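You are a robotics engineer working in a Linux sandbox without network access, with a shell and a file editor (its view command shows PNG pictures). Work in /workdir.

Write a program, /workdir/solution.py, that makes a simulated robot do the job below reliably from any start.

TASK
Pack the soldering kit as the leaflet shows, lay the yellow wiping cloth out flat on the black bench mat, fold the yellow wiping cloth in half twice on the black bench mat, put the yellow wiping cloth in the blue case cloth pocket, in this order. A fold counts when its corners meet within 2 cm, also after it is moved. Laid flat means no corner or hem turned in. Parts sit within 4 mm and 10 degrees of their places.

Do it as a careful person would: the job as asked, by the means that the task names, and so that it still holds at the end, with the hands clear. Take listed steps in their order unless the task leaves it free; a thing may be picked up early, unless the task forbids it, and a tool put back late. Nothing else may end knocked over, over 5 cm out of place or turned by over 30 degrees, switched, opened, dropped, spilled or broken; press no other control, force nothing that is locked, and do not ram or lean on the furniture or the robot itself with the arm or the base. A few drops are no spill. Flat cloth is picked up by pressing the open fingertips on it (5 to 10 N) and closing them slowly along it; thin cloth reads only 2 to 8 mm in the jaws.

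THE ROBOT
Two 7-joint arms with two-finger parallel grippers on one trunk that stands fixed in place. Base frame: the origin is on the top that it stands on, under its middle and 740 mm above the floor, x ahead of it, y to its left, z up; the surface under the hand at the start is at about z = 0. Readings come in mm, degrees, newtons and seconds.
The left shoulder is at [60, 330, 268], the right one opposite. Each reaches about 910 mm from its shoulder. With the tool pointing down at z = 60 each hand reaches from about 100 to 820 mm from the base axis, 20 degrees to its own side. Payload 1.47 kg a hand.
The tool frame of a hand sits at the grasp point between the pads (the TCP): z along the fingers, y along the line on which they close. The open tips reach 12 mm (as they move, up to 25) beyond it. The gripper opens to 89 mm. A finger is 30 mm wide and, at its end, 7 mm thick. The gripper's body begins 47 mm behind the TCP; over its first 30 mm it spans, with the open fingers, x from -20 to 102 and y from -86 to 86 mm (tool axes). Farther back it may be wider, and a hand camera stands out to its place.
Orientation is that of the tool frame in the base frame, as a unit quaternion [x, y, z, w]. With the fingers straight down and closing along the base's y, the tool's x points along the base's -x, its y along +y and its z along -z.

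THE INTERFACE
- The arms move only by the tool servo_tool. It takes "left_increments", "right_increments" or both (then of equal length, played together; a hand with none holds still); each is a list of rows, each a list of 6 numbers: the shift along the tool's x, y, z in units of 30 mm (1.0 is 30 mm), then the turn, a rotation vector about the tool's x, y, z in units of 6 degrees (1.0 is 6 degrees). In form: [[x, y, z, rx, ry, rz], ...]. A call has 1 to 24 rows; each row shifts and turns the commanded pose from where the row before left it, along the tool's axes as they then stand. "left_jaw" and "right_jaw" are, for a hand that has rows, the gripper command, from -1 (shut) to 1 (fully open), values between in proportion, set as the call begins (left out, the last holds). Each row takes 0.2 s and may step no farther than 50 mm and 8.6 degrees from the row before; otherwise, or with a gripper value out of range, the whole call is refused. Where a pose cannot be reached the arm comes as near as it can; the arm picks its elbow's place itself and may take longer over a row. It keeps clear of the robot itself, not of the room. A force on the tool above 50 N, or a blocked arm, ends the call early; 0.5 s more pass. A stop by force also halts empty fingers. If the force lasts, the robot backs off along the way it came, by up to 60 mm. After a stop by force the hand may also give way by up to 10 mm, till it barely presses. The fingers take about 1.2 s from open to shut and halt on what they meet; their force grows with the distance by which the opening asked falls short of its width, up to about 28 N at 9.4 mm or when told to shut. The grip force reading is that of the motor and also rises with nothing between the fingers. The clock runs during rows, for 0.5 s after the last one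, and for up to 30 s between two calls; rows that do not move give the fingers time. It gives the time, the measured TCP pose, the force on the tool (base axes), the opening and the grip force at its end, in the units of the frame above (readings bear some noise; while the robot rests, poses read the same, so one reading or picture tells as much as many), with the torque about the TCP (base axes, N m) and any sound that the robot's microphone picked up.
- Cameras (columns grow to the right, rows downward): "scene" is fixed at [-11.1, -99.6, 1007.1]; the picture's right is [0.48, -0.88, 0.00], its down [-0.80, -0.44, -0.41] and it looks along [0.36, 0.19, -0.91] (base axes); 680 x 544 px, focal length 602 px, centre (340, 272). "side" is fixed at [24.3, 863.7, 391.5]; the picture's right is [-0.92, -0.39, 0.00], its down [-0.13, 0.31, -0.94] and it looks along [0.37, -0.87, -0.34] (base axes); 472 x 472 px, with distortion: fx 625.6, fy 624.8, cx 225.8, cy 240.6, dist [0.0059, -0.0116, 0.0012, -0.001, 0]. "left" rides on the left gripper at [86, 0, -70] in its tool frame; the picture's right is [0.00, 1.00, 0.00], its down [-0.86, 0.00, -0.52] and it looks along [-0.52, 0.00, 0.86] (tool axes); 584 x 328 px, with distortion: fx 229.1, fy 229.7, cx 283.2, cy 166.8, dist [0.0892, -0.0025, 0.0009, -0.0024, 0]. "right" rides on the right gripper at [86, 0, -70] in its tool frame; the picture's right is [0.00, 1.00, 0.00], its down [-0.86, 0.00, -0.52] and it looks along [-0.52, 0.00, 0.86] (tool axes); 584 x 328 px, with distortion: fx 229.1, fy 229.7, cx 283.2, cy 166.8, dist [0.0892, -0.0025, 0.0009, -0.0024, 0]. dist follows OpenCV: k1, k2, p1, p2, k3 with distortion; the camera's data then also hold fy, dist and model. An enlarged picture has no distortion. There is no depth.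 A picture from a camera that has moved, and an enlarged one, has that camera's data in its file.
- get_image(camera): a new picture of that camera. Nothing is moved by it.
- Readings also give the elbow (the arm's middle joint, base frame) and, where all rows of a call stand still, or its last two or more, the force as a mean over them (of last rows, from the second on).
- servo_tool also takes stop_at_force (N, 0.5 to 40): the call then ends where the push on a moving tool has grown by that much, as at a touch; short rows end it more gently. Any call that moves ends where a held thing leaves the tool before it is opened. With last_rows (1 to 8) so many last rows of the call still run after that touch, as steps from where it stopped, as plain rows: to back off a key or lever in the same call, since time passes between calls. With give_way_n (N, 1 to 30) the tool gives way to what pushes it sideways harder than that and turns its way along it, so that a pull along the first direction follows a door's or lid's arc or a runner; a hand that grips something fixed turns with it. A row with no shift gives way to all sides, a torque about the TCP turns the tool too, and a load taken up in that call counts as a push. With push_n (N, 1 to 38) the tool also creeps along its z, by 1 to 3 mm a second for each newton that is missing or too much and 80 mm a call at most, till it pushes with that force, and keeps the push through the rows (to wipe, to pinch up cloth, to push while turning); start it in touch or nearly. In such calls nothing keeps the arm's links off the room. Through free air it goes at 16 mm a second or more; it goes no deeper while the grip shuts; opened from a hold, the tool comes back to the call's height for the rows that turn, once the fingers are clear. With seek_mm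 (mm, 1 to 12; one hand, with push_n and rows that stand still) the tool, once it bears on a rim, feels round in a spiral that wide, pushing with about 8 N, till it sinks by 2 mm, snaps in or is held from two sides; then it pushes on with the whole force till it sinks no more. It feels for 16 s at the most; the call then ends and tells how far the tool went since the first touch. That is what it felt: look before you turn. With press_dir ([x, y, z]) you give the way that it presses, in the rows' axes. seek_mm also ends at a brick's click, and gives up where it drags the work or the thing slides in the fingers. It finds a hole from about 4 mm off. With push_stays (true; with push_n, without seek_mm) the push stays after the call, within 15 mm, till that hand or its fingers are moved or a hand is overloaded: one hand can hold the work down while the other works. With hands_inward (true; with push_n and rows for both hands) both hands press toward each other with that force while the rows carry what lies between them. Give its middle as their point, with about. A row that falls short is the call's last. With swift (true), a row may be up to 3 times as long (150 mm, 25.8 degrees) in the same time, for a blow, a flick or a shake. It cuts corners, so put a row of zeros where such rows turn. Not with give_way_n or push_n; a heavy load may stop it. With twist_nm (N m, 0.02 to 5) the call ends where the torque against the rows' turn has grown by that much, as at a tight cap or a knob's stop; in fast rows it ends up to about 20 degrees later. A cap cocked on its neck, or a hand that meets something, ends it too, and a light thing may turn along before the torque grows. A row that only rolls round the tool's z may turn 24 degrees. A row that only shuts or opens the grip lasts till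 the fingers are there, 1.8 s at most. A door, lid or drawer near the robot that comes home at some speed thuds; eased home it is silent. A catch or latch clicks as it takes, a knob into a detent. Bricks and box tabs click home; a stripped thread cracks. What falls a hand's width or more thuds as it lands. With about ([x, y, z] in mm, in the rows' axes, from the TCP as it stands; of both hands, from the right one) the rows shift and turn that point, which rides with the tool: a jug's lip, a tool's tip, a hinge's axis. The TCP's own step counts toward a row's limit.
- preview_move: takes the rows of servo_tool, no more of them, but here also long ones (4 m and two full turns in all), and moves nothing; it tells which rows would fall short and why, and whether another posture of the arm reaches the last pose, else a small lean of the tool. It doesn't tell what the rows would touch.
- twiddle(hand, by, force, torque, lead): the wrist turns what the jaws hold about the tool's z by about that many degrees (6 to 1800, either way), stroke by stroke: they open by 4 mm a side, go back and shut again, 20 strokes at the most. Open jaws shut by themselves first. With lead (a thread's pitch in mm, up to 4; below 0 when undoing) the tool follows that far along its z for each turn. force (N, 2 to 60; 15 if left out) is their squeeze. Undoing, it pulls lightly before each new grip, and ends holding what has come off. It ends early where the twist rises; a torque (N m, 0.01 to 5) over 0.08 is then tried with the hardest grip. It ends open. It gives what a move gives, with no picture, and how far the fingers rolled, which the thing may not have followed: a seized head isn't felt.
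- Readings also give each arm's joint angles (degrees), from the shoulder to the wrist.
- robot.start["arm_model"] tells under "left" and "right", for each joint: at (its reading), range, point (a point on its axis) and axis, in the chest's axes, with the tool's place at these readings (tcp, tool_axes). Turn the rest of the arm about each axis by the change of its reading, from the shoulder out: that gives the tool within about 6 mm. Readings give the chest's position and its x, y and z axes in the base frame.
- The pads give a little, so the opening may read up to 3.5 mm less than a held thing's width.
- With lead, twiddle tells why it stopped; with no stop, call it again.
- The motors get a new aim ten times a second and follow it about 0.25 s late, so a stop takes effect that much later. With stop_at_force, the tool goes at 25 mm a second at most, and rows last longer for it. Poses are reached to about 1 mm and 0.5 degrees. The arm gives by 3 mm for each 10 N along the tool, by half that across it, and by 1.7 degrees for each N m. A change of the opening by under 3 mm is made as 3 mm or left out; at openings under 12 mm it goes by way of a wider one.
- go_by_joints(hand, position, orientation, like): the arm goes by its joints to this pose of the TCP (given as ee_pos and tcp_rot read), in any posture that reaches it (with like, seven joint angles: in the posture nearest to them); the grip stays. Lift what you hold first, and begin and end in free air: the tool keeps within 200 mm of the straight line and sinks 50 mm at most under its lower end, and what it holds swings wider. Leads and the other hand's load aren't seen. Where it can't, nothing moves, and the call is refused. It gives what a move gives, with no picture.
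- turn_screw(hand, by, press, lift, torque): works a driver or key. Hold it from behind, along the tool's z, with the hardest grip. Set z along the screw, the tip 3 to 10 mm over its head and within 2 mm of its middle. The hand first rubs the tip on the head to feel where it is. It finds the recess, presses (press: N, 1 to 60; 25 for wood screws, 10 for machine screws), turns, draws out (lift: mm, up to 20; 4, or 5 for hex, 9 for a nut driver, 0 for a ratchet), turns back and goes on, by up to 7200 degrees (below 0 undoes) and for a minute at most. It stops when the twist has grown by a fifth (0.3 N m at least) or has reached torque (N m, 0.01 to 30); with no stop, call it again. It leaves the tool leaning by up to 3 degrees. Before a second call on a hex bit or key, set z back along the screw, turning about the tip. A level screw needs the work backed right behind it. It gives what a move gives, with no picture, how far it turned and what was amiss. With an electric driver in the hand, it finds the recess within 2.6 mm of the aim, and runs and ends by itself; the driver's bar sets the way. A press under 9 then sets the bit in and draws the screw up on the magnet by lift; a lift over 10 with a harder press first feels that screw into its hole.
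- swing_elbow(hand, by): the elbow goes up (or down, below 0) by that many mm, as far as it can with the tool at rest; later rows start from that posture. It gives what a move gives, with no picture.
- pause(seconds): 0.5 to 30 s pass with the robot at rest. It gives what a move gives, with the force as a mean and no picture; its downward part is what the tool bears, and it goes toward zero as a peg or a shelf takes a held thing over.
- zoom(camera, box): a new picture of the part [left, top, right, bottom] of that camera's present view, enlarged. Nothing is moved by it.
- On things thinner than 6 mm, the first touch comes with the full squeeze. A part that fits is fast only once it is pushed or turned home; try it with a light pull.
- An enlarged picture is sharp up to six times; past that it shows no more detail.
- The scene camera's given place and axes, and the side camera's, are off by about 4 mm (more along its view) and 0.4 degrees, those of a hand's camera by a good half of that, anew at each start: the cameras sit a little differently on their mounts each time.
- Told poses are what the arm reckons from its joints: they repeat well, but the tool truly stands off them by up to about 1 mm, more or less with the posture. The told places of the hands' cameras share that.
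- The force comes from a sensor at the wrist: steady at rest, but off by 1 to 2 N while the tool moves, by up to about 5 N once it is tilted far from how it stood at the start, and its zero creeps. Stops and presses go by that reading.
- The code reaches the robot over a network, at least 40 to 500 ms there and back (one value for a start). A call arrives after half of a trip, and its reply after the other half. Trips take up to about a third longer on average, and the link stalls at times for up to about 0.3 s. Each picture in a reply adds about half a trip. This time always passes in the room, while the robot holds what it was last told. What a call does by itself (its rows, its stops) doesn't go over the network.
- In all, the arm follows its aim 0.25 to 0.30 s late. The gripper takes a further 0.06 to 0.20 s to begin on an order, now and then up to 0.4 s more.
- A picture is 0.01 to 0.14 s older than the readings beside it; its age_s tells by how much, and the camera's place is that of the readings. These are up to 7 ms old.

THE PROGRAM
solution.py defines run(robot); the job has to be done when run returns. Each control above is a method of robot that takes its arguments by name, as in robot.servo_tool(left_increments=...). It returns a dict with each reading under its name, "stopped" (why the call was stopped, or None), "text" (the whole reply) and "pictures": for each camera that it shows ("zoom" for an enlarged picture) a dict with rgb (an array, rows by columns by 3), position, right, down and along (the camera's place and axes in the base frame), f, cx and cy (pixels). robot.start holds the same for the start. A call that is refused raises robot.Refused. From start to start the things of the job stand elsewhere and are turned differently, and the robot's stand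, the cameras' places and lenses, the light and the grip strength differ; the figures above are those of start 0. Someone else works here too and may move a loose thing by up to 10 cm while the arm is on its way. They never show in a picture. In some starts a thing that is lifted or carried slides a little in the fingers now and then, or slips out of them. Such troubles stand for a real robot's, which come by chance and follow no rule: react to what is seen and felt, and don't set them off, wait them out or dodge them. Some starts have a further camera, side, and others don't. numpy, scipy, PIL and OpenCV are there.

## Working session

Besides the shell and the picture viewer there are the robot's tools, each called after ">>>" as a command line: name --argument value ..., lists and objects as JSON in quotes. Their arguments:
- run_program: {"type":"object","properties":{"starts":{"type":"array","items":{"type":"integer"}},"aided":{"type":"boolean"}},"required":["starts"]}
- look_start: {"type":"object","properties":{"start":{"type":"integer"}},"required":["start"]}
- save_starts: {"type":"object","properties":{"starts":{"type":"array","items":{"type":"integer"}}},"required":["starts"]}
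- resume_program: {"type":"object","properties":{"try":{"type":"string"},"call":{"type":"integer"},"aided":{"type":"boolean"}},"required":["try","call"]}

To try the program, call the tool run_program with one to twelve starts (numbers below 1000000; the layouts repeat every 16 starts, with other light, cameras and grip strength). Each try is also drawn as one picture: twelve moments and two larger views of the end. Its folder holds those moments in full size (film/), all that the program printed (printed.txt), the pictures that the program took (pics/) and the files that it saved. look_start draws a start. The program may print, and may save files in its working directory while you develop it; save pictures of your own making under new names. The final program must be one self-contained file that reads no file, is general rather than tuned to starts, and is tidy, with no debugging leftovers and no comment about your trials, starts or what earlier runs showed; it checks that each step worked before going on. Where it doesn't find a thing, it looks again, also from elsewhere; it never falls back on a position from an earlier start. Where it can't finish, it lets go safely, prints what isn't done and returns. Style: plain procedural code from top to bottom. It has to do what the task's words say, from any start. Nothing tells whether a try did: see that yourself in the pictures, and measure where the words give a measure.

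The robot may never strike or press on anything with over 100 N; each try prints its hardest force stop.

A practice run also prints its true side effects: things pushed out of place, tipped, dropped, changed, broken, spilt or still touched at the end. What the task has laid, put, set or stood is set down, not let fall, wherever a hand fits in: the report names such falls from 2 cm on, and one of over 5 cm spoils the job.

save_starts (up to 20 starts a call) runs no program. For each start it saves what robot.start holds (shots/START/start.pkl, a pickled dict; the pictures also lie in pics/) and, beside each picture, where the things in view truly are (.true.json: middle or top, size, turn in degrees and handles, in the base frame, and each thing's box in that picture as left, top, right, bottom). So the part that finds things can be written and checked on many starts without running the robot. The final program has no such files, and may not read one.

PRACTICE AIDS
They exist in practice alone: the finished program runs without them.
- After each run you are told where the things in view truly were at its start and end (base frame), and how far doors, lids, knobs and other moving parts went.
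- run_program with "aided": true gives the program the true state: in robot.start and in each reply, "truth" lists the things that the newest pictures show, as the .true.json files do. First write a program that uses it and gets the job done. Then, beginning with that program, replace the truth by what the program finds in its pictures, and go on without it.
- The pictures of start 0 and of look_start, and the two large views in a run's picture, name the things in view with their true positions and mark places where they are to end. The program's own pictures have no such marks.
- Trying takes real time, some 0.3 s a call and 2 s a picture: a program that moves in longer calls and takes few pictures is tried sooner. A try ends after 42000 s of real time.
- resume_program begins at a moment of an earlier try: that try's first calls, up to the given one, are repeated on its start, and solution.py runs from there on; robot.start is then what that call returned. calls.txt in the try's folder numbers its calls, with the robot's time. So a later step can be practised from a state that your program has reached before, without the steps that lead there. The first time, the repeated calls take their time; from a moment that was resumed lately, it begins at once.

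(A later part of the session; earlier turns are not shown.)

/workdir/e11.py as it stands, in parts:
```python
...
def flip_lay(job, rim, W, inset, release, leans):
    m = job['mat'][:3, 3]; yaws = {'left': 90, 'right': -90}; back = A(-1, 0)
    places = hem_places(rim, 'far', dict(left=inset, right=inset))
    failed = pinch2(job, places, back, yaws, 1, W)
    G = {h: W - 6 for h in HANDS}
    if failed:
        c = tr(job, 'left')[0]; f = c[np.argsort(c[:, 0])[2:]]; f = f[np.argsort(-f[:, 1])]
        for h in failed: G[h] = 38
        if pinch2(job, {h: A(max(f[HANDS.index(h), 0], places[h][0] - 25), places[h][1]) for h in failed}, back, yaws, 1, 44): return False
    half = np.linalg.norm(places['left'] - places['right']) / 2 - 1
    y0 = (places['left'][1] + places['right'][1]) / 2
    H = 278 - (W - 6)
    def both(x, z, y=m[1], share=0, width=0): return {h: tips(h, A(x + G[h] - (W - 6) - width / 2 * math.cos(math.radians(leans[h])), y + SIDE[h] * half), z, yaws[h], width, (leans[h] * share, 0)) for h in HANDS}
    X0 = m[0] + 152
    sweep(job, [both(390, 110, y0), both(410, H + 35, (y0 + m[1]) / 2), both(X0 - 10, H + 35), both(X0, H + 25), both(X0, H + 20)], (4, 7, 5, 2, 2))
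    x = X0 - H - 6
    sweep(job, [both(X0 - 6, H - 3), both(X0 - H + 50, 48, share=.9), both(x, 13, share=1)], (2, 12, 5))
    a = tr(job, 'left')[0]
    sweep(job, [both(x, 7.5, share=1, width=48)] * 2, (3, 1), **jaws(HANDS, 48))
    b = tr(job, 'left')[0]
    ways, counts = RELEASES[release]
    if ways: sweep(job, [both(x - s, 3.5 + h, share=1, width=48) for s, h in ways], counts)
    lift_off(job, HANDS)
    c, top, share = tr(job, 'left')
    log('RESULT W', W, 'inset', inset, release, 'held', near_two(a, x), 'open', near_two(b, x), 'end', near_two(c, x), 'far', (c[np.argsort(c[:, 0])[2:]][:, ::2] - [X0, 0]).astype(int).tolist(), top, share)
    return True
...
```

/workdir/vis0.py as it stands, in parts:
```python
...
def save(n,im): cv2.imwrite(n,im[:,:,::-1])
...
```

>>> run_program --starts '[0,16,48,12,28,60,15,31,63]' --aided true

```text
start 0: the program ran to its end; ended at 427 s after 196 calls; force stops 0; side effects: none; picture: runs/031_start0/film.png
truly, at the start (base frame, mm): orange gas can middle [416.0, -84.0, 55.0], turned -84.0 degrees; heat gel bottle middle [418.0, 152.0, 40.0], turned -45.0 degrees; red fitting brush middle [262.0, 80.0, 13.0], turned -93.0 degrees; blue fitting brush middle [235.0, 25.0, 13.0], turned -85.0 degrees; small flux tin middle [388.0, 42.0, 18.0], turned 101.0 degrees; green solder reel middle [335.0, 143.0, 23.0], turned 116.0 degrees; red tape spool middle [408.0, -26.0, 14.0], turned -177.0 degrees; brown abrasive block middle [288.0, -53.0, 15.0], turned -81.0 degrees; small olive box middle [221.0, 145.0, 16.0], turned 37.0 degrees; yellow wiping cloth middle [309.0, -221.0, 6.0], its own corners [[175.0, -148.0, 3.0], [168.0, -327.0, 1.0], [441.0, -354.0, 1.0], [446.0, -119.0, 4.0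]], 64% lying open; black bench mat top [322.0, 0.0, 2.0], turned 90.0 degrees; blue case cloth pocket top [431.0, 330.0, 4.0], turned 90.0 degrees; soldering kit leaflet middle [595.0, -10.0, 133.0], turned -90.0 degrees; yellow pipe tail middle [363.0, -386.0, 49.0], turned 90.0 degrees; blue pipe tail middle [311.0, -386.0, 49.0], turned 90.0 degrees; blue soldering case middle [345.0, 330.0, 19.0], turned -90.0 degrees
truly, at the end (base frame, mm):

start 16: the program ran to its end; ended at 180 s after 73 calls; force stops 1, the hardest at 52 N; side effects: sk cloth is still touched; picture: runs/031_start16/film.png
truly, at the start (base frame, mm): orange gas can middle [416.0, -84.0, 55.0], turned -84.0 degrees; heat gel bottle middle [418.0, 152.0, 40.0], turned -45.0 degrees; red fitting brush middle [262.0, 80.0, 13.0], turned -93.0 degrees; blue fitting brush middle [235.0, 25.0, 13.0], turned -85.0 degrees; small flux tin middle [388.0, 42.0, 18.0], turned 101.0 degrees; green solder reel middle [335.0, 143.0, 23.0], turned 116.0 degrees; red tape spool middle [408.0, -26.0, 14.0], turned -177.0 degrees; brown abrasive block middle [288.0, -53.0, 15.0], turned -81.0 degrees; small olive box middle [221.0, 145.0, 16.0], turned 37.0 degrees; yellow wiping cloth middle [309.0, -221.0, 6.0], its own corners [[175.0, -148.0, 3.0], [168.0, -327.0, 1.0], [441.0, -354.0, 1.0], [446.0, -119.0, 4.0]], 64% lying open; black bench mat top [322.0, 0.0, 2.0], turned 90.0 degrees; blue case cloth pocket top [431.0, 330.0, 4.0], turned 90.0 degrees; yellow pipe tail middle [363.0, -386.0, 49.0], turned 90.0 degrees; blue pipe tail middle [311.0, -386.0, 49.0], turned 90.0 degrees; soldering kit leaflet middle [595.0, -10.0, 133.0], turned -90.0 degrees; red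 pipe tail middle [259.0, -386.0, 49.0], turned 90.0 degrees
truly, at the end (base frame, mm): orange gas can middle [241.0, 520.0, 53.0], turned -103.0 degrees; heat gel bottle middle [267.0, 567.0, 38.0], turned -32.0 degrees; red fitting brush middle [407.0, 589.0, 11.0], turned -114.0 degrees; blue fitting brush middle [427.0, 517.0, 34.0], turned -70.0 degrees; small flux tin middle [317.0, 570.0, 16.0], turned 101.0 degrees; green solder reel middle [290.0, 518.0, 21.0], turned 117.0 degrees; red tape spool middle [396.0, 517.0, 20.0], turned 175.0 degrees; brown abrasive block middle [381.0, 564.0, 16.0], turned -39.0 degrees; small olive box middle [345.0, 521.0, 14.0], turned 41.0 degrees; yellow wiping cloth middle [351.0, -157.0, 54.0], its own corners [[234.0, -128.0, 3.0], [277.0, -305.0, 1.0], [406.0, -296.0, 139.0], [378.0, 5.0, 139.0]], 43% lying open; black bench mat top [322.0, 0.0, 2.0], turned 90.0 degrees; blue case cloth pocket top [431.0, 330.0, 4.0], turned 90.0 degrees; yellow pipe tail middle [363.0, -386.0, 49.0], turned 90.0 degrees; blue pipe tail middle [311.0, -386.0, 49.0], turned 90.0 degrees; soldering kit leaflet middle [595.0, -10.0, 133.0], turned -90.0 degrees; red pipe tail middle [259.0, -386.0, 49.0], turned 90.0 degrees

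start 48: the program ran to its end; ended at 398 s after 200 calls; force stops 0; side effects: none; picture: runs/031_start48/film.png
truly, at the start (base frame, mm): orange gas can middle [416.0, -84.0, 55.0], turned -84.0 degrees; heat gel bottle middle [418.0, 152.0, 40.0], turned -45.0 degrees; red fitting brush middle [262.0, 80.0, 13.0], turned -93.0 degrees; blue fitting brush middle [235.0, 25.0, 13.0], turned -85.0 degrees; small flux tin middle [388.0, 42.0, 18.0], turned 101.0 degrees; green solder reel middle [335.0, 143.0, 23.0], turned 116.0 degrees; red tape spool middle [408.0, -26.0, 14.0], turned -177.0 degrees; brown abrasive block middle [288.0, -53.0, 15.0], turned -81.0 degrees; small olive box middle [221.0, 145.0, 16.0], turned 37.0 degrees; yellow wiping cloth middle [309.0, -221.0, 6.0], its own corners [[175.0, -148.0, 3.0], [168.0, -327.0, 1.0], [441.0, -354.0, 1.0], [446.0, -119.0, 4.0]], 64% lying open; black bench mat top [322.0, 0.0, 2.0], turned 90.0 degrees; blue case cloth pocket top [431.0, 330.0, 4.0], turned 90.0 degrees; soldering kit leaflet middle [595.0, -10.0, 133.0], turned -90.0 degrees; yellow pipe tail middle [363.0, -386.0, 49.0], turned 90.0 degrees; blue pipe tail middle [311.0, -386.0, 49.0], turned 90.0 degrees; blue soldering case middle [345.0, 330.0, 19.0], turned -90.0 degrees
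truly, at the end (base frame, mm): orange gas can middle [384.0, 486.0, 20.0], turned 125.0 degrees; heat gel bottle middle [218.0, 594.0, 17.0], turned -109.0 degrees; red fitting brush middle [406.0, 591.0, 28.0], turned -58.0 degrees; blue fitting brush middle [431.0, 537.0, 28.0], turned -68.0 degrees; small flux tin middle [330.0, 566.0, 16.0], turned 105.0 degrees; green solder reel middle [298.0, 512.0, 21.0], turned 106.0 degrees; red tape spool middle [504.0, 589.0, 20.0], turned -153.0 degrees; brown abrasive block middle [372.0, 578.0, 16.0], turned -53.0 degrees; small olive box middle [366.0, 517.0, 16.0], turned 38.0 degrees; yellow wiping cloth middle [312.0, 1.0, 5.0], its own corners [[173.0, 142.0, 7.0], [191.0, -164.0, 15.0], [452.0, -156.0, 6.0], [420.0, 170.0, 9.0]], 94% lying open; black bench mat top [322.0, 0.0, 2.0], turned 90.0 degrees; blue case cloth pocket top [431.0, 330.0, 4.0], turned 90.0 degrees; manifold leaflet middle [509.0, -670.0, 133.0], turned -90.0 degrees; push-fit stop end middle [194.0, -553.0, 15.0], turned 90.0 degrees; blue pipe tail middle [311.0, -386.0, 49.0], turned 90.0 degrees; yellow pipe tail middle [363.0, -386.0, 49.0], turned 90.0 degrees

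start 12: the program ran to its end; ended at 386 s after 192 calls; force stops 0; side effects: none; picture: runs/031_start12/film.png
truly, at the start (base frame, mm): orange gas can middle [455.0, -57.0, 55.0], turned 147.0 degrees; heat gel bottle middle [426.0, 22.0, 40.0], turned 18.0 degrees; red fitting brush middle [281.0, 63.0, 13.0], turned -71.0 degrees; blue fitting brush middle [280.0, 0.0, 13.0], turned -90.0 degrees; small flux tin middle [353.0, -80.0, 18.0], turned 10.0 degrees; green solder reel middle [382.0, 130.0, 23.0], turned -97.0 degrees; red tape spool middle [153.0, -70.0, 14.0], turned 13.0 degrees; brown abrasive block middle [244.0, -71.0, 15.0], turned 41.0 degrees; small olive box middle [214.0, 135.0, 16.0], turned -163.0 degrees; yellow wiping cloth middle [309.0, -221.0, 6.0], its own corners [[175.0, -148.0, 3.0], [168.0, -327.0, 1.0], [441.0, -354.0, 1.0], [446.0, -119.0, 4.0]], 64% lying open; black bench mat top [322.0, 0.0, 2.0], turned 90.0 degrees; blue case cloth pocket top [431.0, 330.0, 4.0], turned 90.0 degrees; yellow pipe tail middle [363.0, -386.0, 49.0], turned 90.0 degrees; blue pipe tail middle [311.0, -386.0, 49.0], turned 90.0 degrees; soldering kit leaflet middle [595.0, -10.0, 133.0], turned -90.0 degrees; red pipe tail middle [259.0, -386.0, 49.0], turned 90.0 degrees
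truly, at the end (base frame, mm): orange gas can middle [180.0, 515.0, 20.0], turned 93.0 degrees; heat gel bottle middle [277.0, 564.0, 38.0], turned 25.0 degrees; red fitting brush middle [402.0, 562.0, 24.0], turned -56.0 degrees; blue fitting brush middle [448.0, 497.0, 26.0], turned -130.0 degrees; small flux tin middle [333.0, 570.0, 16.0], turned 10.0 degrees; green solder reel middle [304.0, 519.0, 21.0], turned -95.0 degrees; red tape spool middle [333.0, 727.0, 20.0], turned -74.0 degrees; brown abrasive block middle [415.0, 510.0, 13.0], turned 58.0 degrees; small olive box middle [355.0, 522.0, 30.0], turned -167.0 degrees; yellow wiping cloth middle [328.0, 5.0, 6.0], its own corners [[208.0, 148.0, 28.0], [199.0, -154.0, 17.0], [465.0, -159.0, 3.0], [445.0, 108.0, 6.0]], 92% lying open; black bench mat top [322.0, 0.0, 2.0], turned 90.0 degrees; blue case cloth pocket top [431.0, 330.0, 4.0], turned 90.0 degrees; manifold leaflet middle [509.0, -670.0, 133.0], turned -90.0 degrees; push-fit stop end middle [194.0, -553.0, 15.0], turned 90.0 degrees; blue pipe tail middle [311.0, -386.0, 49.0], turned 90.0 degrees; yellow pipe tail middle [363.0, -386.0, 49.0], turned 90.0 degrees

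start 28: the program ran to its end; ended at 210 s after 97 calls; force stops 3, the hardest at 55 N; side effects: sk cloth is still touched; picture: runs/031_start28/film.png
truly, at the start (base frame, mm): orange gas can middle [455.0, -57.0, 55.0], turned 147.0 degrees; heat gel bottle middle [426.0, 22.0, 40.0], turned 18.0 degrees; red fitting brush middle [281.0, 63.0, 13.0], turned -71.0 degrees; blue fitting brush middle [280.0, 0.0, 13.0], turned -90.0 degrees; small flux tin middle [353.0, -80.0, 18.0], turned 10.0 degrees; green solder reel middle [382.0, 130.0, 23.0], turned -97.0 degrees; red tape spool middle [153.0, -70.0, 14.0], turned 13.0 degrees; brown abrasive block middle [244.0, -71.0, 15.0], turned 41.0 degrees; small olive box middle [214.0, 135.0, 16.0], turned -163.0 degrees; yellow wiping cloth middle [309.0, -221.0, 6.0], its own corners [[175.0, -148.0, 3.0], [168.0, -327.0, 1.0], [441.0, -354.0, 1.0], [446.0, -119.0, 4.0]], 64% lying open; black bench mat top [322.0, 0.0, 2.0], turned 90.0 degrees; blue case cloth pocket top [431.0, 330.0, 4.0], turned 90.0 degrees; blue soldering case middle [345.0, 330.0, 19.0], turned -90.0 degrees; yellow pipe tail middle [363.0, -386.0, 49.0], turned 90.0 degrees; soldering kit leaflet middle [595.0, -10.0, 133.0], turned -90.0 degrees; blue pipe tail middle [311.0, -386.0, 49.0], turned 90.0 degrees
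truly, at the end (base frame, mm):

start 60: the program ran to its end; ended at 318 s after 160 calls; force stops 9, the hardest at 67 N; side effects: sk cloth is still touched; picture: runs/031_start60/film.png
truly, at the start (base frame, mm): orange gas can middle [455.0, -57.0, 55.0], turned 147.0 degrees; heat gel bottle middle [426.0, 22.0, 40.0], turned 18.0 degrees; red fitting brush middle [281.0, 63.0, 13.0], turned -71.0 degrees; blue fitting brush middle [280.0, 0.0, 13.0], turned -90.0 degrees; small flux tin middle [353.0, -80.0, 18.0], turned 10.0 degrees; green solder reel middle [382.0, 130.0, 23.0], turned -97.0 degrees; red tape spool middle [153.0, -70.0, 14.0], turned 13.0 degrees; brown abrasive block middle [244.0, -71.0, 15.0], turned 41.0 degrees; small olive box middle [214.0, 135.0, 16.0], turned -163.0 degrees; yellow wiping cloth middle [309.0, -221.0, 6.0], its own corners [[175.0, -148.0, 3.0], [168.0, -327.0, 1.0], [441.0, -354.0, 1.0], [446.0, -119.0, 4.0]], 64% lying open; black bench mat top [322.0, 0.0, 2.0], turned 90.0 degrees; blue case cloth pocket top [431.0, 330.0, 4.0], turned 90.0 degrees; soldering kit leaflet middle [595.0, -10.0, 133.0], turned -90.0 degrees; blue soldering case middle [345.0, 330.0, 19.0], turned -90.0 degrees; yellow pipe tail middle [363.0, -386.0, 49.0], turned 90.0 degrees; blue pipe tail middle [311.0, -386.0, 49.0], turned 90.0 degrees
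truly, at the end (base frame, mm): orange gas can middle [244.0, 526.0, 53.0], turned 150.0 degrees; heat gel bottle middle [273.0, 564.0, 38.0], turned 23.0 degrees; red fitting brush middle [401.0, 575.0, 25.0], turned 2.0 degrees; blue fitting brush middle [422.0, 498.0, 26.0], turned 163.0 degrees; small flux tin middle [326.0, 565.0, 16.0], turned -5.0 degrees; green solder reel middle [297.0, 520.0, 21.0], turned -95.0 degrees; red tape spool middle [173.0, -46.0, 23.0], turned -96.0 degrees; brown abrasive block middle [399.0, 523.0, 13.0], turned 50.0 degrees; small olive box middle [354.0, 525.0, 14.0], turned -136.0 degrees; yellow wiping cloth middle [472.0, -25.0, 149.0], its own corners [[468.0, 93.0, 273.0], [486.0, -66.0, 301.0], [495.0, -173.0, 70.0], [450.0, 51.0, 17.0]], 15% lying open; black bench mat top [322.0, 0.0, 2.0], turned 90.0 degrees; blue case cloth pocket top [431.0, 330.0, 4.0], turned 90.0 degrees; soldering kit leaflet middle [595.0, -10.0, 133.0], turned -90.0 degrees; blue soldering case middle [345.0, 330.0, 19.0], turned -90.0 degrees; yellow pipe tail middle [363.0, -386.0, 49.0], turned 90.0 degrees; blue pipe tail middle [311.0, -386.0, 49.0], turned 90.0 degrees

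start 15: the program ran to its end; ended at 396 s after 193 calls; force stops 0; side effects: none; picture: runs/031_start15/film.png
truly, at the start (base frame, mm): orange gas can middle [439.0, -145.0, 55.0], turned 21.0 degrees; heat gel bottle middle [458.0, 14.0, 40.0], turned 153.0 degrees; red fitting brush middle [272.0, -26.0, 13.0], turned -97.0 degrees; blue fitting brush middle [237.0, -79.0, 13.0], turned -85.0 degrees; small flux tin middle [353.0, -159.0, 18.0], turned -89.0 degrees; green solder reel middle [388.0, -37.0, 23.0], turned -59.0 degrees; red tape spool middle [203.0, 37.0, 14.0], turned -10.0 degrees; brown abrasive block middle [301.0, 50.0, 15.0], turned -175.0 degrees; small olive box middle [260.0, -192.0, 16.0], turned -12.0 degrees; yellow wiping cloth middle [309.0, -321.0, 6.0], its own corners [[175.0, -248.0, 3.0], [168.0, -427.0, 1.0], [441.0, -454.0, 1.0], [446.0, -219.0, 4.0]], 64% lying open; black bench mat top [323.0, -100.0, 2.0], turned 90.0 degrees; blue case cloth pocket top [431.0, 230.0, 4.0], turned 90.0 degrees; yellow pipe tail middle [363.0, -486.0, 49.0], turned 90.0 degrees; soldering kit leaflet middle [595.0, -110.0, 133.0], turned -90.0 degrees; blue pipe tail middle [311.0, -486.0, 49.0], turned 90.0 degrees; blue soldering case middle [345.0, 230.0, 19.0], turned -90.0 degrees
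truly, at the end (base frame, mm): orange gas can middle [404.0, 393.0, 20.0], turned 140.0 degrees; heat gel bottle middle [126.0, 406.0, 17.0], turned 45.0 degrees; red fitting brush middle [410.0, 494.0, 23.0], turned 63.0 degrees; blue fitting brush middle [450.0, 410.0, 34.0], turned -56.0 degrees; small flux tin middle [317.0, 466.0, 16.0], turned -91.0 degrees; green solder reel middle [305.0, 416.0, 21.0], turned -61.0 degrees; red tape spool middle [676.0, 266.0, 20.0], turned -45.0 degrees; brown abrasive block middle [369.0, 474.0, 13.0], turned 136.0 degrees; small olive box middle [372.0, 419.0, 28.0], turned 74.0 degrees; yellow wiping cloth middle [319.0, -105.0, 4.0], its own corners [[176.0, 64.0, 3.0], [182.0, -262.0, 17.0], [451.0, -277.0, 3.0], [440.0, 47.0, 3.0]], 100% lying open; black bench mat top [323.0, -100.0, 2.0], turned 90.0 degrees; blue case cloth pocket top [431.0, 230.0, 4.0], turned 90.0 degrees; blue pipe tail middle [311.0, -486.0, 49.0], turned 90.0 degrees; yellow pipe tail middle [363.0, -486.0, 49.0], turned 90.0 degrees; pressure reducer leaflet middle [474.0, 712.0, 133.0], turned -89.0 degrees; red pipe tail middle [259.0, -486.0, 49.0], turned 90.0 degrees

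start 31: the program ran to its end; ended at 209 s after 89 calls; force stops 0; side effects: sk cloth is still touched; picture: runs/031_start31/film.png
truly, at the start (base frame, mm): orange gas can middle [439.0, -145.0, 55.0], turned 21.0 degrees; heat gel bottle middle [458.0, 14.0, 40.0], turned 153.0 degrees; red fitting brush middle [272.0, -26.0, 13.0], turned -97.0 degrees; blue fitting brush middle [237.0, -79.0, 13.0], turned -85.0 degrees; small flux tin middle [353.0, -159.0, 18.0], turned -89.0 degrees; green solder reel middle [388.0, -37.0, 23.0], turned -59.0 degrees; red tape spool middle [203.0, 37.0, 14.0], turned -10.0 degrees; brown abrasive block middle [301.0, 50.0, 15.0], turned -175.0 degrees; small olive box middle [260.0, -192.0, 16.0], turned -12.0 degrees; yellow wiping cloth middle [309.0, -321.0, 6.0], its own corners [[175.0, -248.0, 3.0], [168.0, -427.0, 1.0], [441.0, -454.0, 1.0], [446.0, -219.0, 4.0]], 64% lying open; black bench mat top [323.0, -100.0, 2.0], turned 90.0 degrees; blue case cloth pocket top [431.0, 230.0, 4.0], turned 90.0 degrees; yellow pipe tail middle [363.0, -486.0, 49.0], turned 90.0 degrees; blue pipe tail middle [311.0, -486.0, 49.0], turned 90.0 degrees; red pipe tail middle [259.0, -486.0, 49.0], turned 90.0 degrees; white pipe liner middle [363.0, -534.0, 17.0], turned 90.0 degrees
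truly, at the end (base frame, mm): orange gas can middle [186.0, 454.0, 20.0], turned 52.0 degrees; heat gel bottle middle [292.0, 619.0, 17.0], turned 102.0 degrees; red fitting brush middle [458.0, 466.0, 23.0], turned 54.0 degrees; blue fitting brush middle [451.0, 352.0, 11.0], turned -90.0 degrees; small flux tin middle [343.0, 510.0, 16.0], turned -164.0 degrees; green solder reel middle [304.0, 422.0, 21.0], turned -61.0 degrees; red tape spool middle [420.0, 437.0, 12.0], turned -129.0 degrees; brown abrasive block middle [371.0, 464.0, 13.0], turned -169.0 degrees; small olive box middle [368.0, 413.0, 28.0], turned -168.0 degrees; yellow wiping cloth middle [303.0, 594.0, 167.0], its own corners [[297.0, 579.0, 77.0], [214.0, 602.0, 1.0], [364.0, 612.0, 110.0], [323.0, 556.0, 345.0]], 18% lying open; black bench mat top [323.0, -100.0, 2.0], turned 90.0 degrees; blue case cloth pocket top [431.0, 230.0, 4.0], turned 90.0 degrees; blue pipe tail middle [311.0, -486.0, 49.0], turned 90.0 degrees; yellow pipe tail middle [363.0, -486.0, 49.0], turned 90.0 degrees; red pipe tail middle [259.0, -486.0, 49.0], turned 90.0 degrees; white pipe liner middle [311.0, -534.0, 17.0], turned 90.0 degrees

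start 63: the program ran to its end; ended at 402 s after 197 calls; force stops 0; side effects: none; picture: runs/031_start63/film.png
truly, at the start (base frame, mm): orange gas can middle [439.0, -145.0, 55.0], turned 21.0 degrees; heat gel bottle middle [458.0, 14.0, 40.0], turned 153.0 degrees; red fitting brush middle [272.0, -26.0, 13.0], turned -97.0 degrees; blue fitting brush middle [237.0, -79.0, 13.0], turned -85.0 degrees; small flux tin middle [353.0, -159.0, 18.0], turned -89.0 degrees; green solder reel middle [388.0, -37.0, 23.0], turned -59.0 degrees; red tape spool middle [203.0, 37.0, 14.0], turned -10.0 degrees; brown abrasive block middle [301.0, 50.0, 15.0], turned -175.0 degrees; small olive box middle [260.0, -192.0, 16.0], turned -12.0 degrees; yellow wiping cloth middle [309.0, -321.0, 6.0], its own corners [[175.0, -248.0, 3.0], [168.0, -427.0, 1.0], [441.0, -454.0, 1.0], [446.0, -219.0, 4.0]], 64% lying open; black bench mat top [323.0, -100.0, 2.0], turned 90.0 degrees; blue case cloth pocket top [431.0, 230.0, 4.0], turned 90.0 degrees; yellow pipe tail middle [363.0, -486.0, 49.0], turned 90.0 degrees; blue pipe tail middle [311.0, -486.0, 49.0], turned 90.0 degrees; white pipe liner middle [363.0, -534.0, 17.0], turned 90.0 degrees; red pipe tail middle [259.0, -486.0, 49.0], turned 90.0 degrees
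truly, at the end (base frame, mm):
```

```bash
cd /workdir; for s in 0 16 48 12 28 60 15 31 63; do echo "== $s"; grep -E "RESULT|pinched|OFF|drag|Error|Refused|Unfin" runs/031_start$s/log.txt | sed -E 's/^\[ *[0-9]* */[/; s/array//g; s/  */ /g; s/inset //; s/RESULT W //; s/the force on the tool passed its limit//; s/\(the readings are from after the stop\)//; s/; the commanded pose is now the measured one//' | cut -c1-200; done
```

```text
== 0
[149.1 #58] drag None
[174.5 #71] pinched 44 False 0 [(2.4, 28.4), (8.3, 26.7)]
[189.2 #78] 44 17 stay held [(228, 0), (228, 0)] open [(228, 0), (228, 0)] end [(228, 0), (228, 0)] far [[-474, 0], [-474, 0]] 0 0
[218.8 #93] pinched 44 False 1 [(2.4, 28.1), (2.4, 20.1)]
[235.6 #101] 44 17 low held [(228, 0), (228, 0)] open [(228, 0), (228, 0)] end [(228, 0), (228, 0)] far [[-474, 0], [-474, 0]] 0 0
[265.3 #116] pinched 44 False 0 [(2.4, 27.8), (9.6, 23.4)]
[281.9 #124] 44 17 arc held [(228, 0), (228, 0)] open [(228, 0), (228, 0)] end [(228, 0), (228, 0)] far [[-474, 0], [-474, 0]] 0 0
[307.0 #137] pinched 44 False 0 [(8.8, 22.7), (9.1, 28.0)]
[323.6 #145] 44 17 flick held [(228, 0), (228, 0)] open [(228, 0), (228, 0)] end [(228, 0), (228, 0)] far [[-474, 0], [-474, 0]] 0 0
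[349.3 #158] pinched 44 False 0 [(2.4, 27.6), (2.9, 4.2)]
[366.2 #166] 44 17 mid held [(228, 0), (228, 0)] open [(228, 0), (228, 0)] end [(228, 0), (228, 0)] far [[-474, 0], [-474, 0]] 0 0
[400.5 #183] pinched 44 False 1 [(2.9, 28.0), (9.6, 24.1)]
[415.1 #190] 44 17 stay held [(228, 0), (228, 0)] open [(228, 0), (228, 0)] end [(228, 0), (228, 0)] far [[-474, 0], [-474, 0]] 0 0
== 16
[149.7 #58] drag None
[167.7 #66] OFF 150 None {'left': ([ 2.6, 4.5, -1.6, 0.5, 0.9, 0.1]), 'right': ([ 2. , -6. , 0. , -0.5, 1.4, 0.2])}
[169.7 #67] OFF 25 None {'left': ([ 0.6, 5.9, -1.7, -0. , 0.6, -0. ]), 'right': ([-1.2, -5.8, 1.6, -0.2, 0.6, 0. ])}
[171.3 #68] OFF 0 None {'left': ([ 1.3, 5.9, -1.7, 0.3, 0.4, -0. ]), 'right': ([ 0. , -5. , 0. , -0.3, 1.2, 0.2])}
[176.5 #71] pinched 44 False 0 [(8.5, 27.8), (2.3, 27.2)]
[178.9 #72] OFF stopped in row 7 (left hand):  at 52 N  (hand on the other arm) {'left': ([ -78.8, -154.9, -114.3, 0. , 2.5, -0.6]), 'right': ([ -73.1, -158.8, -114.9, -1.2, 5.1, -0.5])}
Refused: row 1 steps farther than a row can; nothing moved
== 48
[137.5 #58] drag None
[164.4 #73] pinched 44 False 1 [(8.2, 24.3), (2.3, 20.6)]
[179.4 #81] 44 32 flick held [(-19, 12), (-9, 23)] open [(-20, 11), (35, 16)] end [(29, 3), (40, 14)] far [[-14, 3], [-10, 3]] 30.0 0.89
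[202.8 #94] pinched 44 False 0 [(2.3, 27.7), (9.0, 25.2)]
[218.4 #102] 44 32 mid held [(-26, 17), (-8, 14)] open [(46, 22), (-4, 6)] end [(46, 22), (37, 18)] far [[-26, 30], [-22, 4]] 30.0 0.93
[246.7 #118] pinched 44 False 1 [(2.7, 26.0), (9.8, 27.9)]
[261.0 #125] 44 32 stay held [(-13, 49), (3, 19)] open [(53, 3), (7, 11)] end [(53, 3), (7, 13)] far [[-32, 2], [-25, 3]] 19.0 0.89
[290.0 #141] pinched 44 False 1 [(2.3, 28.3), (9.8, 24.6)]
[305.3 #149] 44 32 low held [(-6, 18), (-3, 16)] open [(32, 13), (31, 17)] end [(35, 11), (32, 17)] far [[-10, 3], [-9, 16]] 18.0 0.97
[332.2 #164] pinched 44 False 1 [(3.1, 17.7), (2.7, 10.3)]
[347.4 #172] 44 32 arc held [(-9, 31), (-2, 21)] open [(4, 42), (15, 14)] end [(55, 3), (14, 14)] far [[-87, 3], [-24, 3]] 24.0 0.84
[372.3 #186] pinched 44 False 0 [(5.1, 28.3), (10.1, 24.4)]
[387.2 #194] 44 32 flick held [(-4, 23), (-4, 16)] open [(18, 13), (-4, 5)] end [(55, 7), (37, 15)] far [[-54, 9], [-22, 6]] 21.0 0.94
== 12
[139.7 #58] drag None
[162.6 #71] pinched 36 False 0 [(2.5, 23.9), (2.5, 23.1)]
[176.3 #78] 36 17 stay held [(-9, 8), (0, 13)] open [(-2, 3), (14, 17)] end [(4, 3), (14, 17)] far [[-20, 3], [-4, 3]] 27.0 0.88
[199.5 #91] pinched 36 False 0 [(9.5, 23.7), (2.5, 23.8)]
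[214.8 #99] 36 17 low held [(-1, 13), (0, 13)] open [(14, 23), (15, 17)] end [(32, 23), (22, 15)] far [[-19, 3], [-5, 3]] 26.0 0.9
[240.0 #113] pinched 36 False 0 [(2.5, 23.5), (2.5, 23.6)]
[255.3 #121] 36 17 arc held [(-20, 7), (0, 14)] open [(-18, 3), (18, 16)] end [(14, 7), (18, 16)] far [[-32, 3], [-8, 3]] 22.0 0.94
[280.1 #135] pinched 36 False 0 [(4.8, 23.8), (2.5, 24.4)]
[295.3 #143] 36 17 flick held [(0, 14), (-1, 13)] open [(-1, 6), (17, 17)] end [(40, 30), (51, 14)] far [[-56, 3], [-33, 3]] 30.0 0.97
[318.8 #156] pinched 36 False 0 [(2.0, 24.0), (2.5, 23.9)]
[334.7 #164] 36 17 mid held [(-1, 15), (-1, 14)] open [(22, 19), (15, 17)] end [(22, 19), (18, 17)] far [[-15, 3], [-10, 4]] 26.0 0.96
[359.4 #178] pinched 36 False 0 [(3.2, 23.9), (2.5, 23.6)]
[373.1 #185] 36 17 stay held [(-1, 14), (-1, 15)] open [(9, 23), (21, 17)] end [(12, 28), (21, 17)] far [[-29, 6], [-9, 3]] 39.0 0.92
== 28
[139.8 #58] drag None
[156.0 #66] OFF 150 None {'left': ([ 3.5, 2.4, 1.4, 0.3, 1.1, -0. ]), 'right': ([ 1.1, -4.4, -1.1, -0.5, 1. , -0.3])}
[157.8 #67] OFF 25 None {'left': ([ 0.9, 4.4, 0.2, 0.3, 1.1, -0.2]), 'right': ([-0.7, -3.7, 0.1, -0.4, -0.1, 0.1])}
[158.9 #68] OFF 0 None {'left': ([ 1.8, 3.2, 1.2, 0.3, 0.7, -0.2]), 'right': ([-0.1, -4.7, -0.4, -0.3, 0.3, 0. ])}
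[162.9 #71] pinched 36 False 0 [(2.1, 27.7), (2.4, 28.0)]
[167.7 #72] OFF None {'left': ([ 3.5, -3.3, 7.6, -0.6, 1.8, -0.7]), 'right': ([ 6.6, -1.7, -6.1, -1.9, 2.6, -1. ])}
[172.5 #73] OFF None {'left': ([-7.7, 3. , 4.8, 2. , -4.4, 0.8]), 'right': ([ -3.9, -12.4, -2.6, 2.3, -4.6, 0.9])}
[178.3 #79] 36 45 low held [(220, 0), (220, 0)] open [(220, 0), (220, 0)] end [(220, 0), (220, 0)] far [[-474, 0], [-474, 0]] 0 0
[195.6 #88] OFF 150 None {'left': ([ 5.7, 11.8, 0.7, 1.6, 3.4, 0.4]), 'right': ([ 3.1, -11.4, -2.6, -0.6, 2.9, -0.2])}
[197.4 #89] OFF 25 None {'left': ([ 1.5, 14.5, 1.6, 1. , 1.9, -0.6]), 'right': ([ -1.7, -12.4, -4.5, 0.1, 0.5, -0.2])}
[198.8 #90] OFF 0 stopped in row 2 (left hand):  at 55 N  (hand on the other arm) {'left': ([ 3.4, 14.2, 1.4, 1.4, 3.1, -0.5]), 'right': ([ -0.5, -11.3, -3.3, -0.3, 1. , -0.2])}
[202.8 #93] pinched 36 False 0 [(2.4, 28.0), (2.4, 27.6)]
[207.6 #94] OFF None {'left': ([ 3.9, 9.4, 1.2, -0.1, 4.2, -0.7]), 'right': ([ 8. , -13.7, -1.5, -1.6, 3.6, -0.4])}
[209.0 #95] OFF stopped in row 4 (left hand):  at 52 N  (hand on the other arm) {'left': ([233.8, 12. , 223.3, 0.4, 4. , -23.1]), 'right': ([245.9, -14.2, 222. , -1.4, 2.1, 7. ])}
Refused: row 1 steps farther than a row can; nothing moved
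== 60
[139.9 #58] drag None
[162.7 #71] pinched 36 False 0 [(2.5, 28.2), (2.5, 27.6)]
[177.5 #79] 36 32 flick held [(-15, 4), (-8, 12)] open [(-17, 5), (19, 17)] end [(-4, 3), (23, 15)] far [[-11, 3], [-4, 3]] 44.0 0.81
[194.1 #87] OFF 150 None {'left': ([ 7.3, 21.7, -4.5, 1.9, 5.2, 0.4]), 'right': ([ 4.4, -20.3, -2.6, -1.4, 5.6, -0.5])}
[195.6 #88] OFF 25 stopped in row 5 (left hand):  at 57 N  (hand on the other arm) {'left': ([ 2.7, 22.3, 47.3, 1.3, 4.4, 0.3]), 'right': ([ -1. , -23.4, 50.2, -1.3, 4.4, -0.1])}
[197.6 #89] OFF 0 None {'left': ([ 5.8, 26.9, -1.6, 2.5, 2.3, -0.2]), 'right': ([ 3.8, -24.3, -0.7, -1.3, 2.7, -0. ])}
[201.5 #92] pinched 36 False 0 [(0.0, 21.0), (2.5, 28.9)]
[204.9 #95] OFF 150 stopped in row 4 (left hand):  at 54 N  (hand on the other arm) {'left': ([ 13.9, 26.8, -110.3, 4.6, -0.5, 2.3])}
[206.1 #96] OFF 25 None {'left': ([ 2.1, 8.8, -5.5, 1.4, 0.1, 0.6])}
[207.3 #97] OFF 0 None {'left': ([-2.7, -7.3, 1. , -1.8, -1.3, -0.4])}
[219.0 #102] pinched 44 False 1 [(2.5, 4.2)]
[223.8 #103] OFF None {'left': ([-5.1, -0.2, -4.3, -3.5, 0.1, -1.9]), 'right': ([ 9.9, -10.2, 5.6, -4.3, 1.8, -1.9])}
[228.4 #104] OFF None {'left': ([-26.8, -7.5, 3.6, -5.1, -0.4, -2.2]), 'right': ([ 18.7, -18.8, -1.3, -1.1, 1.8, -2.9])}
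[229.7 #106] OFF stopped in row 2 (right hand):  at 57 N  (hand on the other arm) {'left': ([-7. , -7.2, 0.9, -6.6, -0.2, -3.3]), 'right': ([ 39.1, -18.1, 2.5, -2.8, 2.2, -4.5])}
[231.3 #108] OFF stopped in row 3 (left hand):  at 51 N  (hand on the other arm) {'left': ([24.2, 5.9, -5.8, -6.4, 1. , -3. ]), 'right': ([66.2, -5.9, -0.4, -6.3, 0. , -3.4])}
[233.2 #110] 36 32 mid held [(-20, 20), (-17, 12)] open [(48, 28), (-10, 11)] end [(60, 3), (23, 16)] far [[-65, 36], [-33, 3]] 36.0 0.55
[252.5 #120] OFF 150 stopped in row 15 (right hand):  at 67 N  (hand on the other arm) {'left': ([ 2.8, 36.5, -5.9, 1.7, 4.4, 1.1]), 'right': ([ 4.2, -37. , -1.2, -0.8, 4.8, -0.8])}
[254.4 #121] OFF 25 stopped in row 5 (right hand):  at 54 N  (hand on the other arm) {'left': ([ 3.5, 37.2, 2.3, 4. , 4.3, 1.3]), 'right': ([ 4.7, -34.4, 4.5, -2.2, 5.6, -0.3])}
[256.2 #122] OFF 0 stopped in row 5 (left hand):  at 58 N  (hand on the other arm) {'left': ([ 5.4, 38.3, -2.1, 4.8, 4. , 0.6]), 'right': ([ 7.1, -33.7, 1. , -3.4, 5.2, 0.3])}
[260.1 #125] pinched 36 False 0 [(0.0, 23.2), (2.5, 28.0)]
[271.1 #133] pinched 44 False 0 [(3.2, 27.5)]
[275.8 #134] OFF None {'left': ([-0.6, 0.5, -1. , -1.6, 1.3, -1.6]), 'right': ([ 6.3, -8.5, 1.3, -2.1, 1.3, -1.8])}
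[280.4 #135] OFF None {'left': ([-21.3, 1. , 1.6, -2.3, 0.4, -2.3]), 'right': ([ 17.9, -10.5, -5.8, -1.6, 1.7, -1.7])}
[282.1 #137] OFF stopped in row 4 (left hand):  at 53 N  (hand on the other arm) {'left': ([-16.7, 4.7, -1.7, -4.3, 1. , -1.2]), 'right': ([25. , -7.7, -2.4, -4.1, 1.2, -3.4])}
[284.4 #140] 36 32 stay held [(-2, 55), (-18, 10)] open [(32, 33), (1, 14)] end [(76, 2), (1, 14)] far [[-59, 4], [-14, 4]] 39.0 0.51
[306.2 #152] OFF 25 None {'left': ([-0.6, 4.4, -1.5, 0.5, 0.2, 0.3]), 'right': ([ 0.8, -3.3, 0.8, 0. , 0.6, 0.2])}
[307.4 #153] OFF 0 None {'left': ([-0.5, 3.5, -1.8, 0.5, -0. , 0.3]), 'right': ([ 0.9, -4.2, 0.1, 0.2, 0.6, 0.1])}
[311.3 #156] pinched 36 False 0 [(2.2, 27.9), (2.2, 27.9)]
[316.0 #157] OFF None {'left': ([-3.4, -4.3, -0.3, -3.6, 2.1, -3.1]), 'right': ([12.5, -4.5, 4.5, -2. , 3. , -1.6])}
[317.0 #158] OFF stopped in row 2 (left hand): the arm was blocked (hand on the other arm) {'left': ([240.2, -4.5, 252.9, -3.4, 2.2, -27. ]), 'right': ([262.9, -5. , 256.7, -2.1, 2.9, 6.3])}
Refused: row 1 steps farther than a row can; nothing moved
== 15
[152.2 #60] drag None
[175.7 #73] pinched 30 False 0 [(2.4, 27.7), (2.4, 28.1)]
[189.3 #80] 30 17 stay held [(-1, 20), (0, 14)] open [(18, 7), (27, 17)] end [(19, 3), (27, 17)] far [[-22, 3], [-17, 3]] 27.0 0.92
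[212.7 #93] pinched 30 False 0 [(1.6, 27.5), (2.4, 27.8)]
[227.6 #101] 30 17 low held [(-10, 22), (0, 15)] open [(3, 25), (26, 17)] end [(37, 7), (32, 16)] far [[-23, 3], [-18, 3]] 18.0 0.97
[250.8 #114] pinched 30 False 0 [(2.4, 28.6), (2.4, 28.0)]
[265.8 #122] 30 17 arc held [(-1, 12), (0, 15)] open [(2, 7), (34, 16)] end [(53, 15), (34, 16)] far [[-53, 4], [-30, 3]] 32.0 0.92
[292.3 #137] pinched 30 False 0 [(1.9, 27.5), (2.4, 28.0)]
[307.2 #145] 30 17 flick held [(1, 14), (0, 15)] open [(14, 4), (25, 16)] end [(15, 4), (27, 16)] far [[-26, 3], [-16, 3]] 16.0 0.98
[331.0 #158] pinched 30 False 0 [(1.9, 28.2), (2.4, 27.6)]
[346.3 #166] 30 17 mid held [(-2, 7), (0, 14)] open [(-2, 5), (17, 16)] end [(13, 15), (25, 17)] far [[-16, 3], [-15, 8]] 17.0 1.0
[369.1 #179] pinched 30 False 0 [(1.9, 28.4), (2.4, 27.9)]
[382.5 #186] 30 17 stay held [(-1, 23), (2, 15)] open [(39, 3), (33, 17)] end [(39, 3), (33, 17)] far [[-35, 3], [-24, 3]] 17.0 1.0
== 31
[149.1 #56] OFF 150 None {'left': ([ 0.8, -1.2, 4.3, -0.1, 0.2, -0. ])}
[156.9 #60] drag None
[175.0 #68] OFF 150 None {'left': ([ 0.8, 3.6, -2.1, 0.1, 1.4, -0.2]), 'right': ([ 0.4, -7. , 0.8, -0.8, 1.7, 0.2])}
[176.9 #69] OFF 25 None {'left': ([-0.1, 7. , -2.7, -0.2, 0.5, 0.1]), 'right': ([-0.7, -5.9, 0.6, -0.3, 0.9, -0.2])}
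[178.3 #70] OFF 0 None {'left': ([ 1.7, 5.8, -2.4, 0.1, 0.8, -0.1]), 'right': ([ 0.8, -6.2, 1.2, -0.6, 1. , 0.1])}
[182.7 #73] pinched 30 False 0 [(1.9, 22.7), (0.0, 18.6)]
[187.0 #76] OFF 150 None {'right': ([-0.9, 23. , -3.9, 1.5, -4. , -0. ])}
[188.9 #77] OFF 25 None {'right': ([1.1, 3.6, 4.1, 0.8, 0.8, 0.3])}
[190.2 #78] OFF 0 None {'right': ([ 2.8, 4.2, 11.7, 1.2, 3.1, 0.9])}
[194.5 #81] pinched 44 False 0 [(0.0, 16.9)]
 raise Unfinished('the cloth was not found')
<run_path>.Unfinished: the cloth was not found
== 63
[147.6 #60] drag None
[171.4 #73] pinched 30 False 0 [(1.9, 26.0), (2.3, 25.7)]
[186.2 #81] 30 32 flick held [(215, 0), (215, 0)] open [(215, 0), (215, 0)] end [(215, 0), (215, 0)] far [[-475, 0], [-475, 0]] 0 0
[210.7 #94] pinched 30 False 0 [(1.9, 25.9), (2.3, 25.7)]
[226.7 #102] 30 32 mid held [(215, 0), (215, 0)] open [(215, 0), (215, 0)] end [(215, 0), (215, 0)] far [[-475, 0], [-475, 0]] 0 0
[251.2 #115] pinched 30 False 0 [(2.3, 25.8), (2.3, 26.0)]
[264.5 #122] 30 32 stay held [(215, 0), (215, 0)] open [(215, 0), (215, 0)] end [(215, 0), (215, 0)] far [[-475, 0], [-475, 0]] 0 0
[292.2 #137] pinched 30 False 0 [(1.5, 25.6), (2.3, 25.5)]
[307.9 #145] 30 32 low held [(215, 0), (215, 0)] open [(215, 0), (215, 0)] end [(215, 0), (215, 0)] far [[-475, 0], [-475, 0]] 0 0
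[331.1 #158] pinched 30 False 0 [(2.3, 25.7), (2.3, 26.2)]
[345.9 #166] 30 32 arc held [(215, 0), (215, 0)] open [(215, 0), (215, 0)] end [(215, 0), (215, 0)] far [[-475, 0], [-475, 0]] 0 0
[372.0 #181] pinched 30 False 1 [(2.3, 26.1), (2.3, 25.4)]
[386.6 #189] 30 32 flick held [(215, 0), (215, 0)] open [(215, 0), (215, 0)] end [(215, 0), (215, 0)] far [[-475, 0], [-475, 0]] 0 0
```

```bash
cd /workdir
python3 - <<'E'
import glob,os
for s in (15,12):
    fs=sorted(glob.glob('runs/031_start%d/pics/*_zoom.png'%s),key=lambda f:int(os.path.basename(f).split('_')[0]))
    print(' '.join(fs[1:]))
E
python3 - <<'E'
import glob,os
from PIL import Image
ims=[]
for s in (15,12):
    fs=sorted(glob.glob('/workdir/runs/031_start%d/pics/*_zoom.png'%s),key=lambda f:int(os.path.basename(f).split('_')[0]))[2:]
    ims+=[Image.open(f).convert('RGB').resize((450,360)) for f in (fs[0],fs[1],fs[2],fs[-1])]
W=Image.new('RGB',(1800,720))
for i,im in enumerate(ims): W.paste(im,(450*(i%4),360*(i//4)))
W.save('/workdir/v/m.png')
E
```

```text
runs/031_start15/pics/072_zoom.png runs/031_start15/pics/086_zoom.png runs/031_start15/pics/110_zoom.png runs/031_start15/pics/135_zoom.png runs/031_start15/pics/160_zoom.png runs/031_start15/pics/184_zoom.png runs/031_start15/pics/207_zoom.png runs/031_start15/pics/229_zoom.png
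runs/031_start12/pics/069_zoom.png runs/031_start12/pics/083_zoom.png runs/031_start12/pics/108_zoom.png runs/031_start12/pics/133_zoom.png runs/031_start12/pics/158_zoom.png runs/031_start12/pics/181_zoom.png runs/031_start12/pics/206_zoom.png runs/031_start12/pics/228_zoom.png
```

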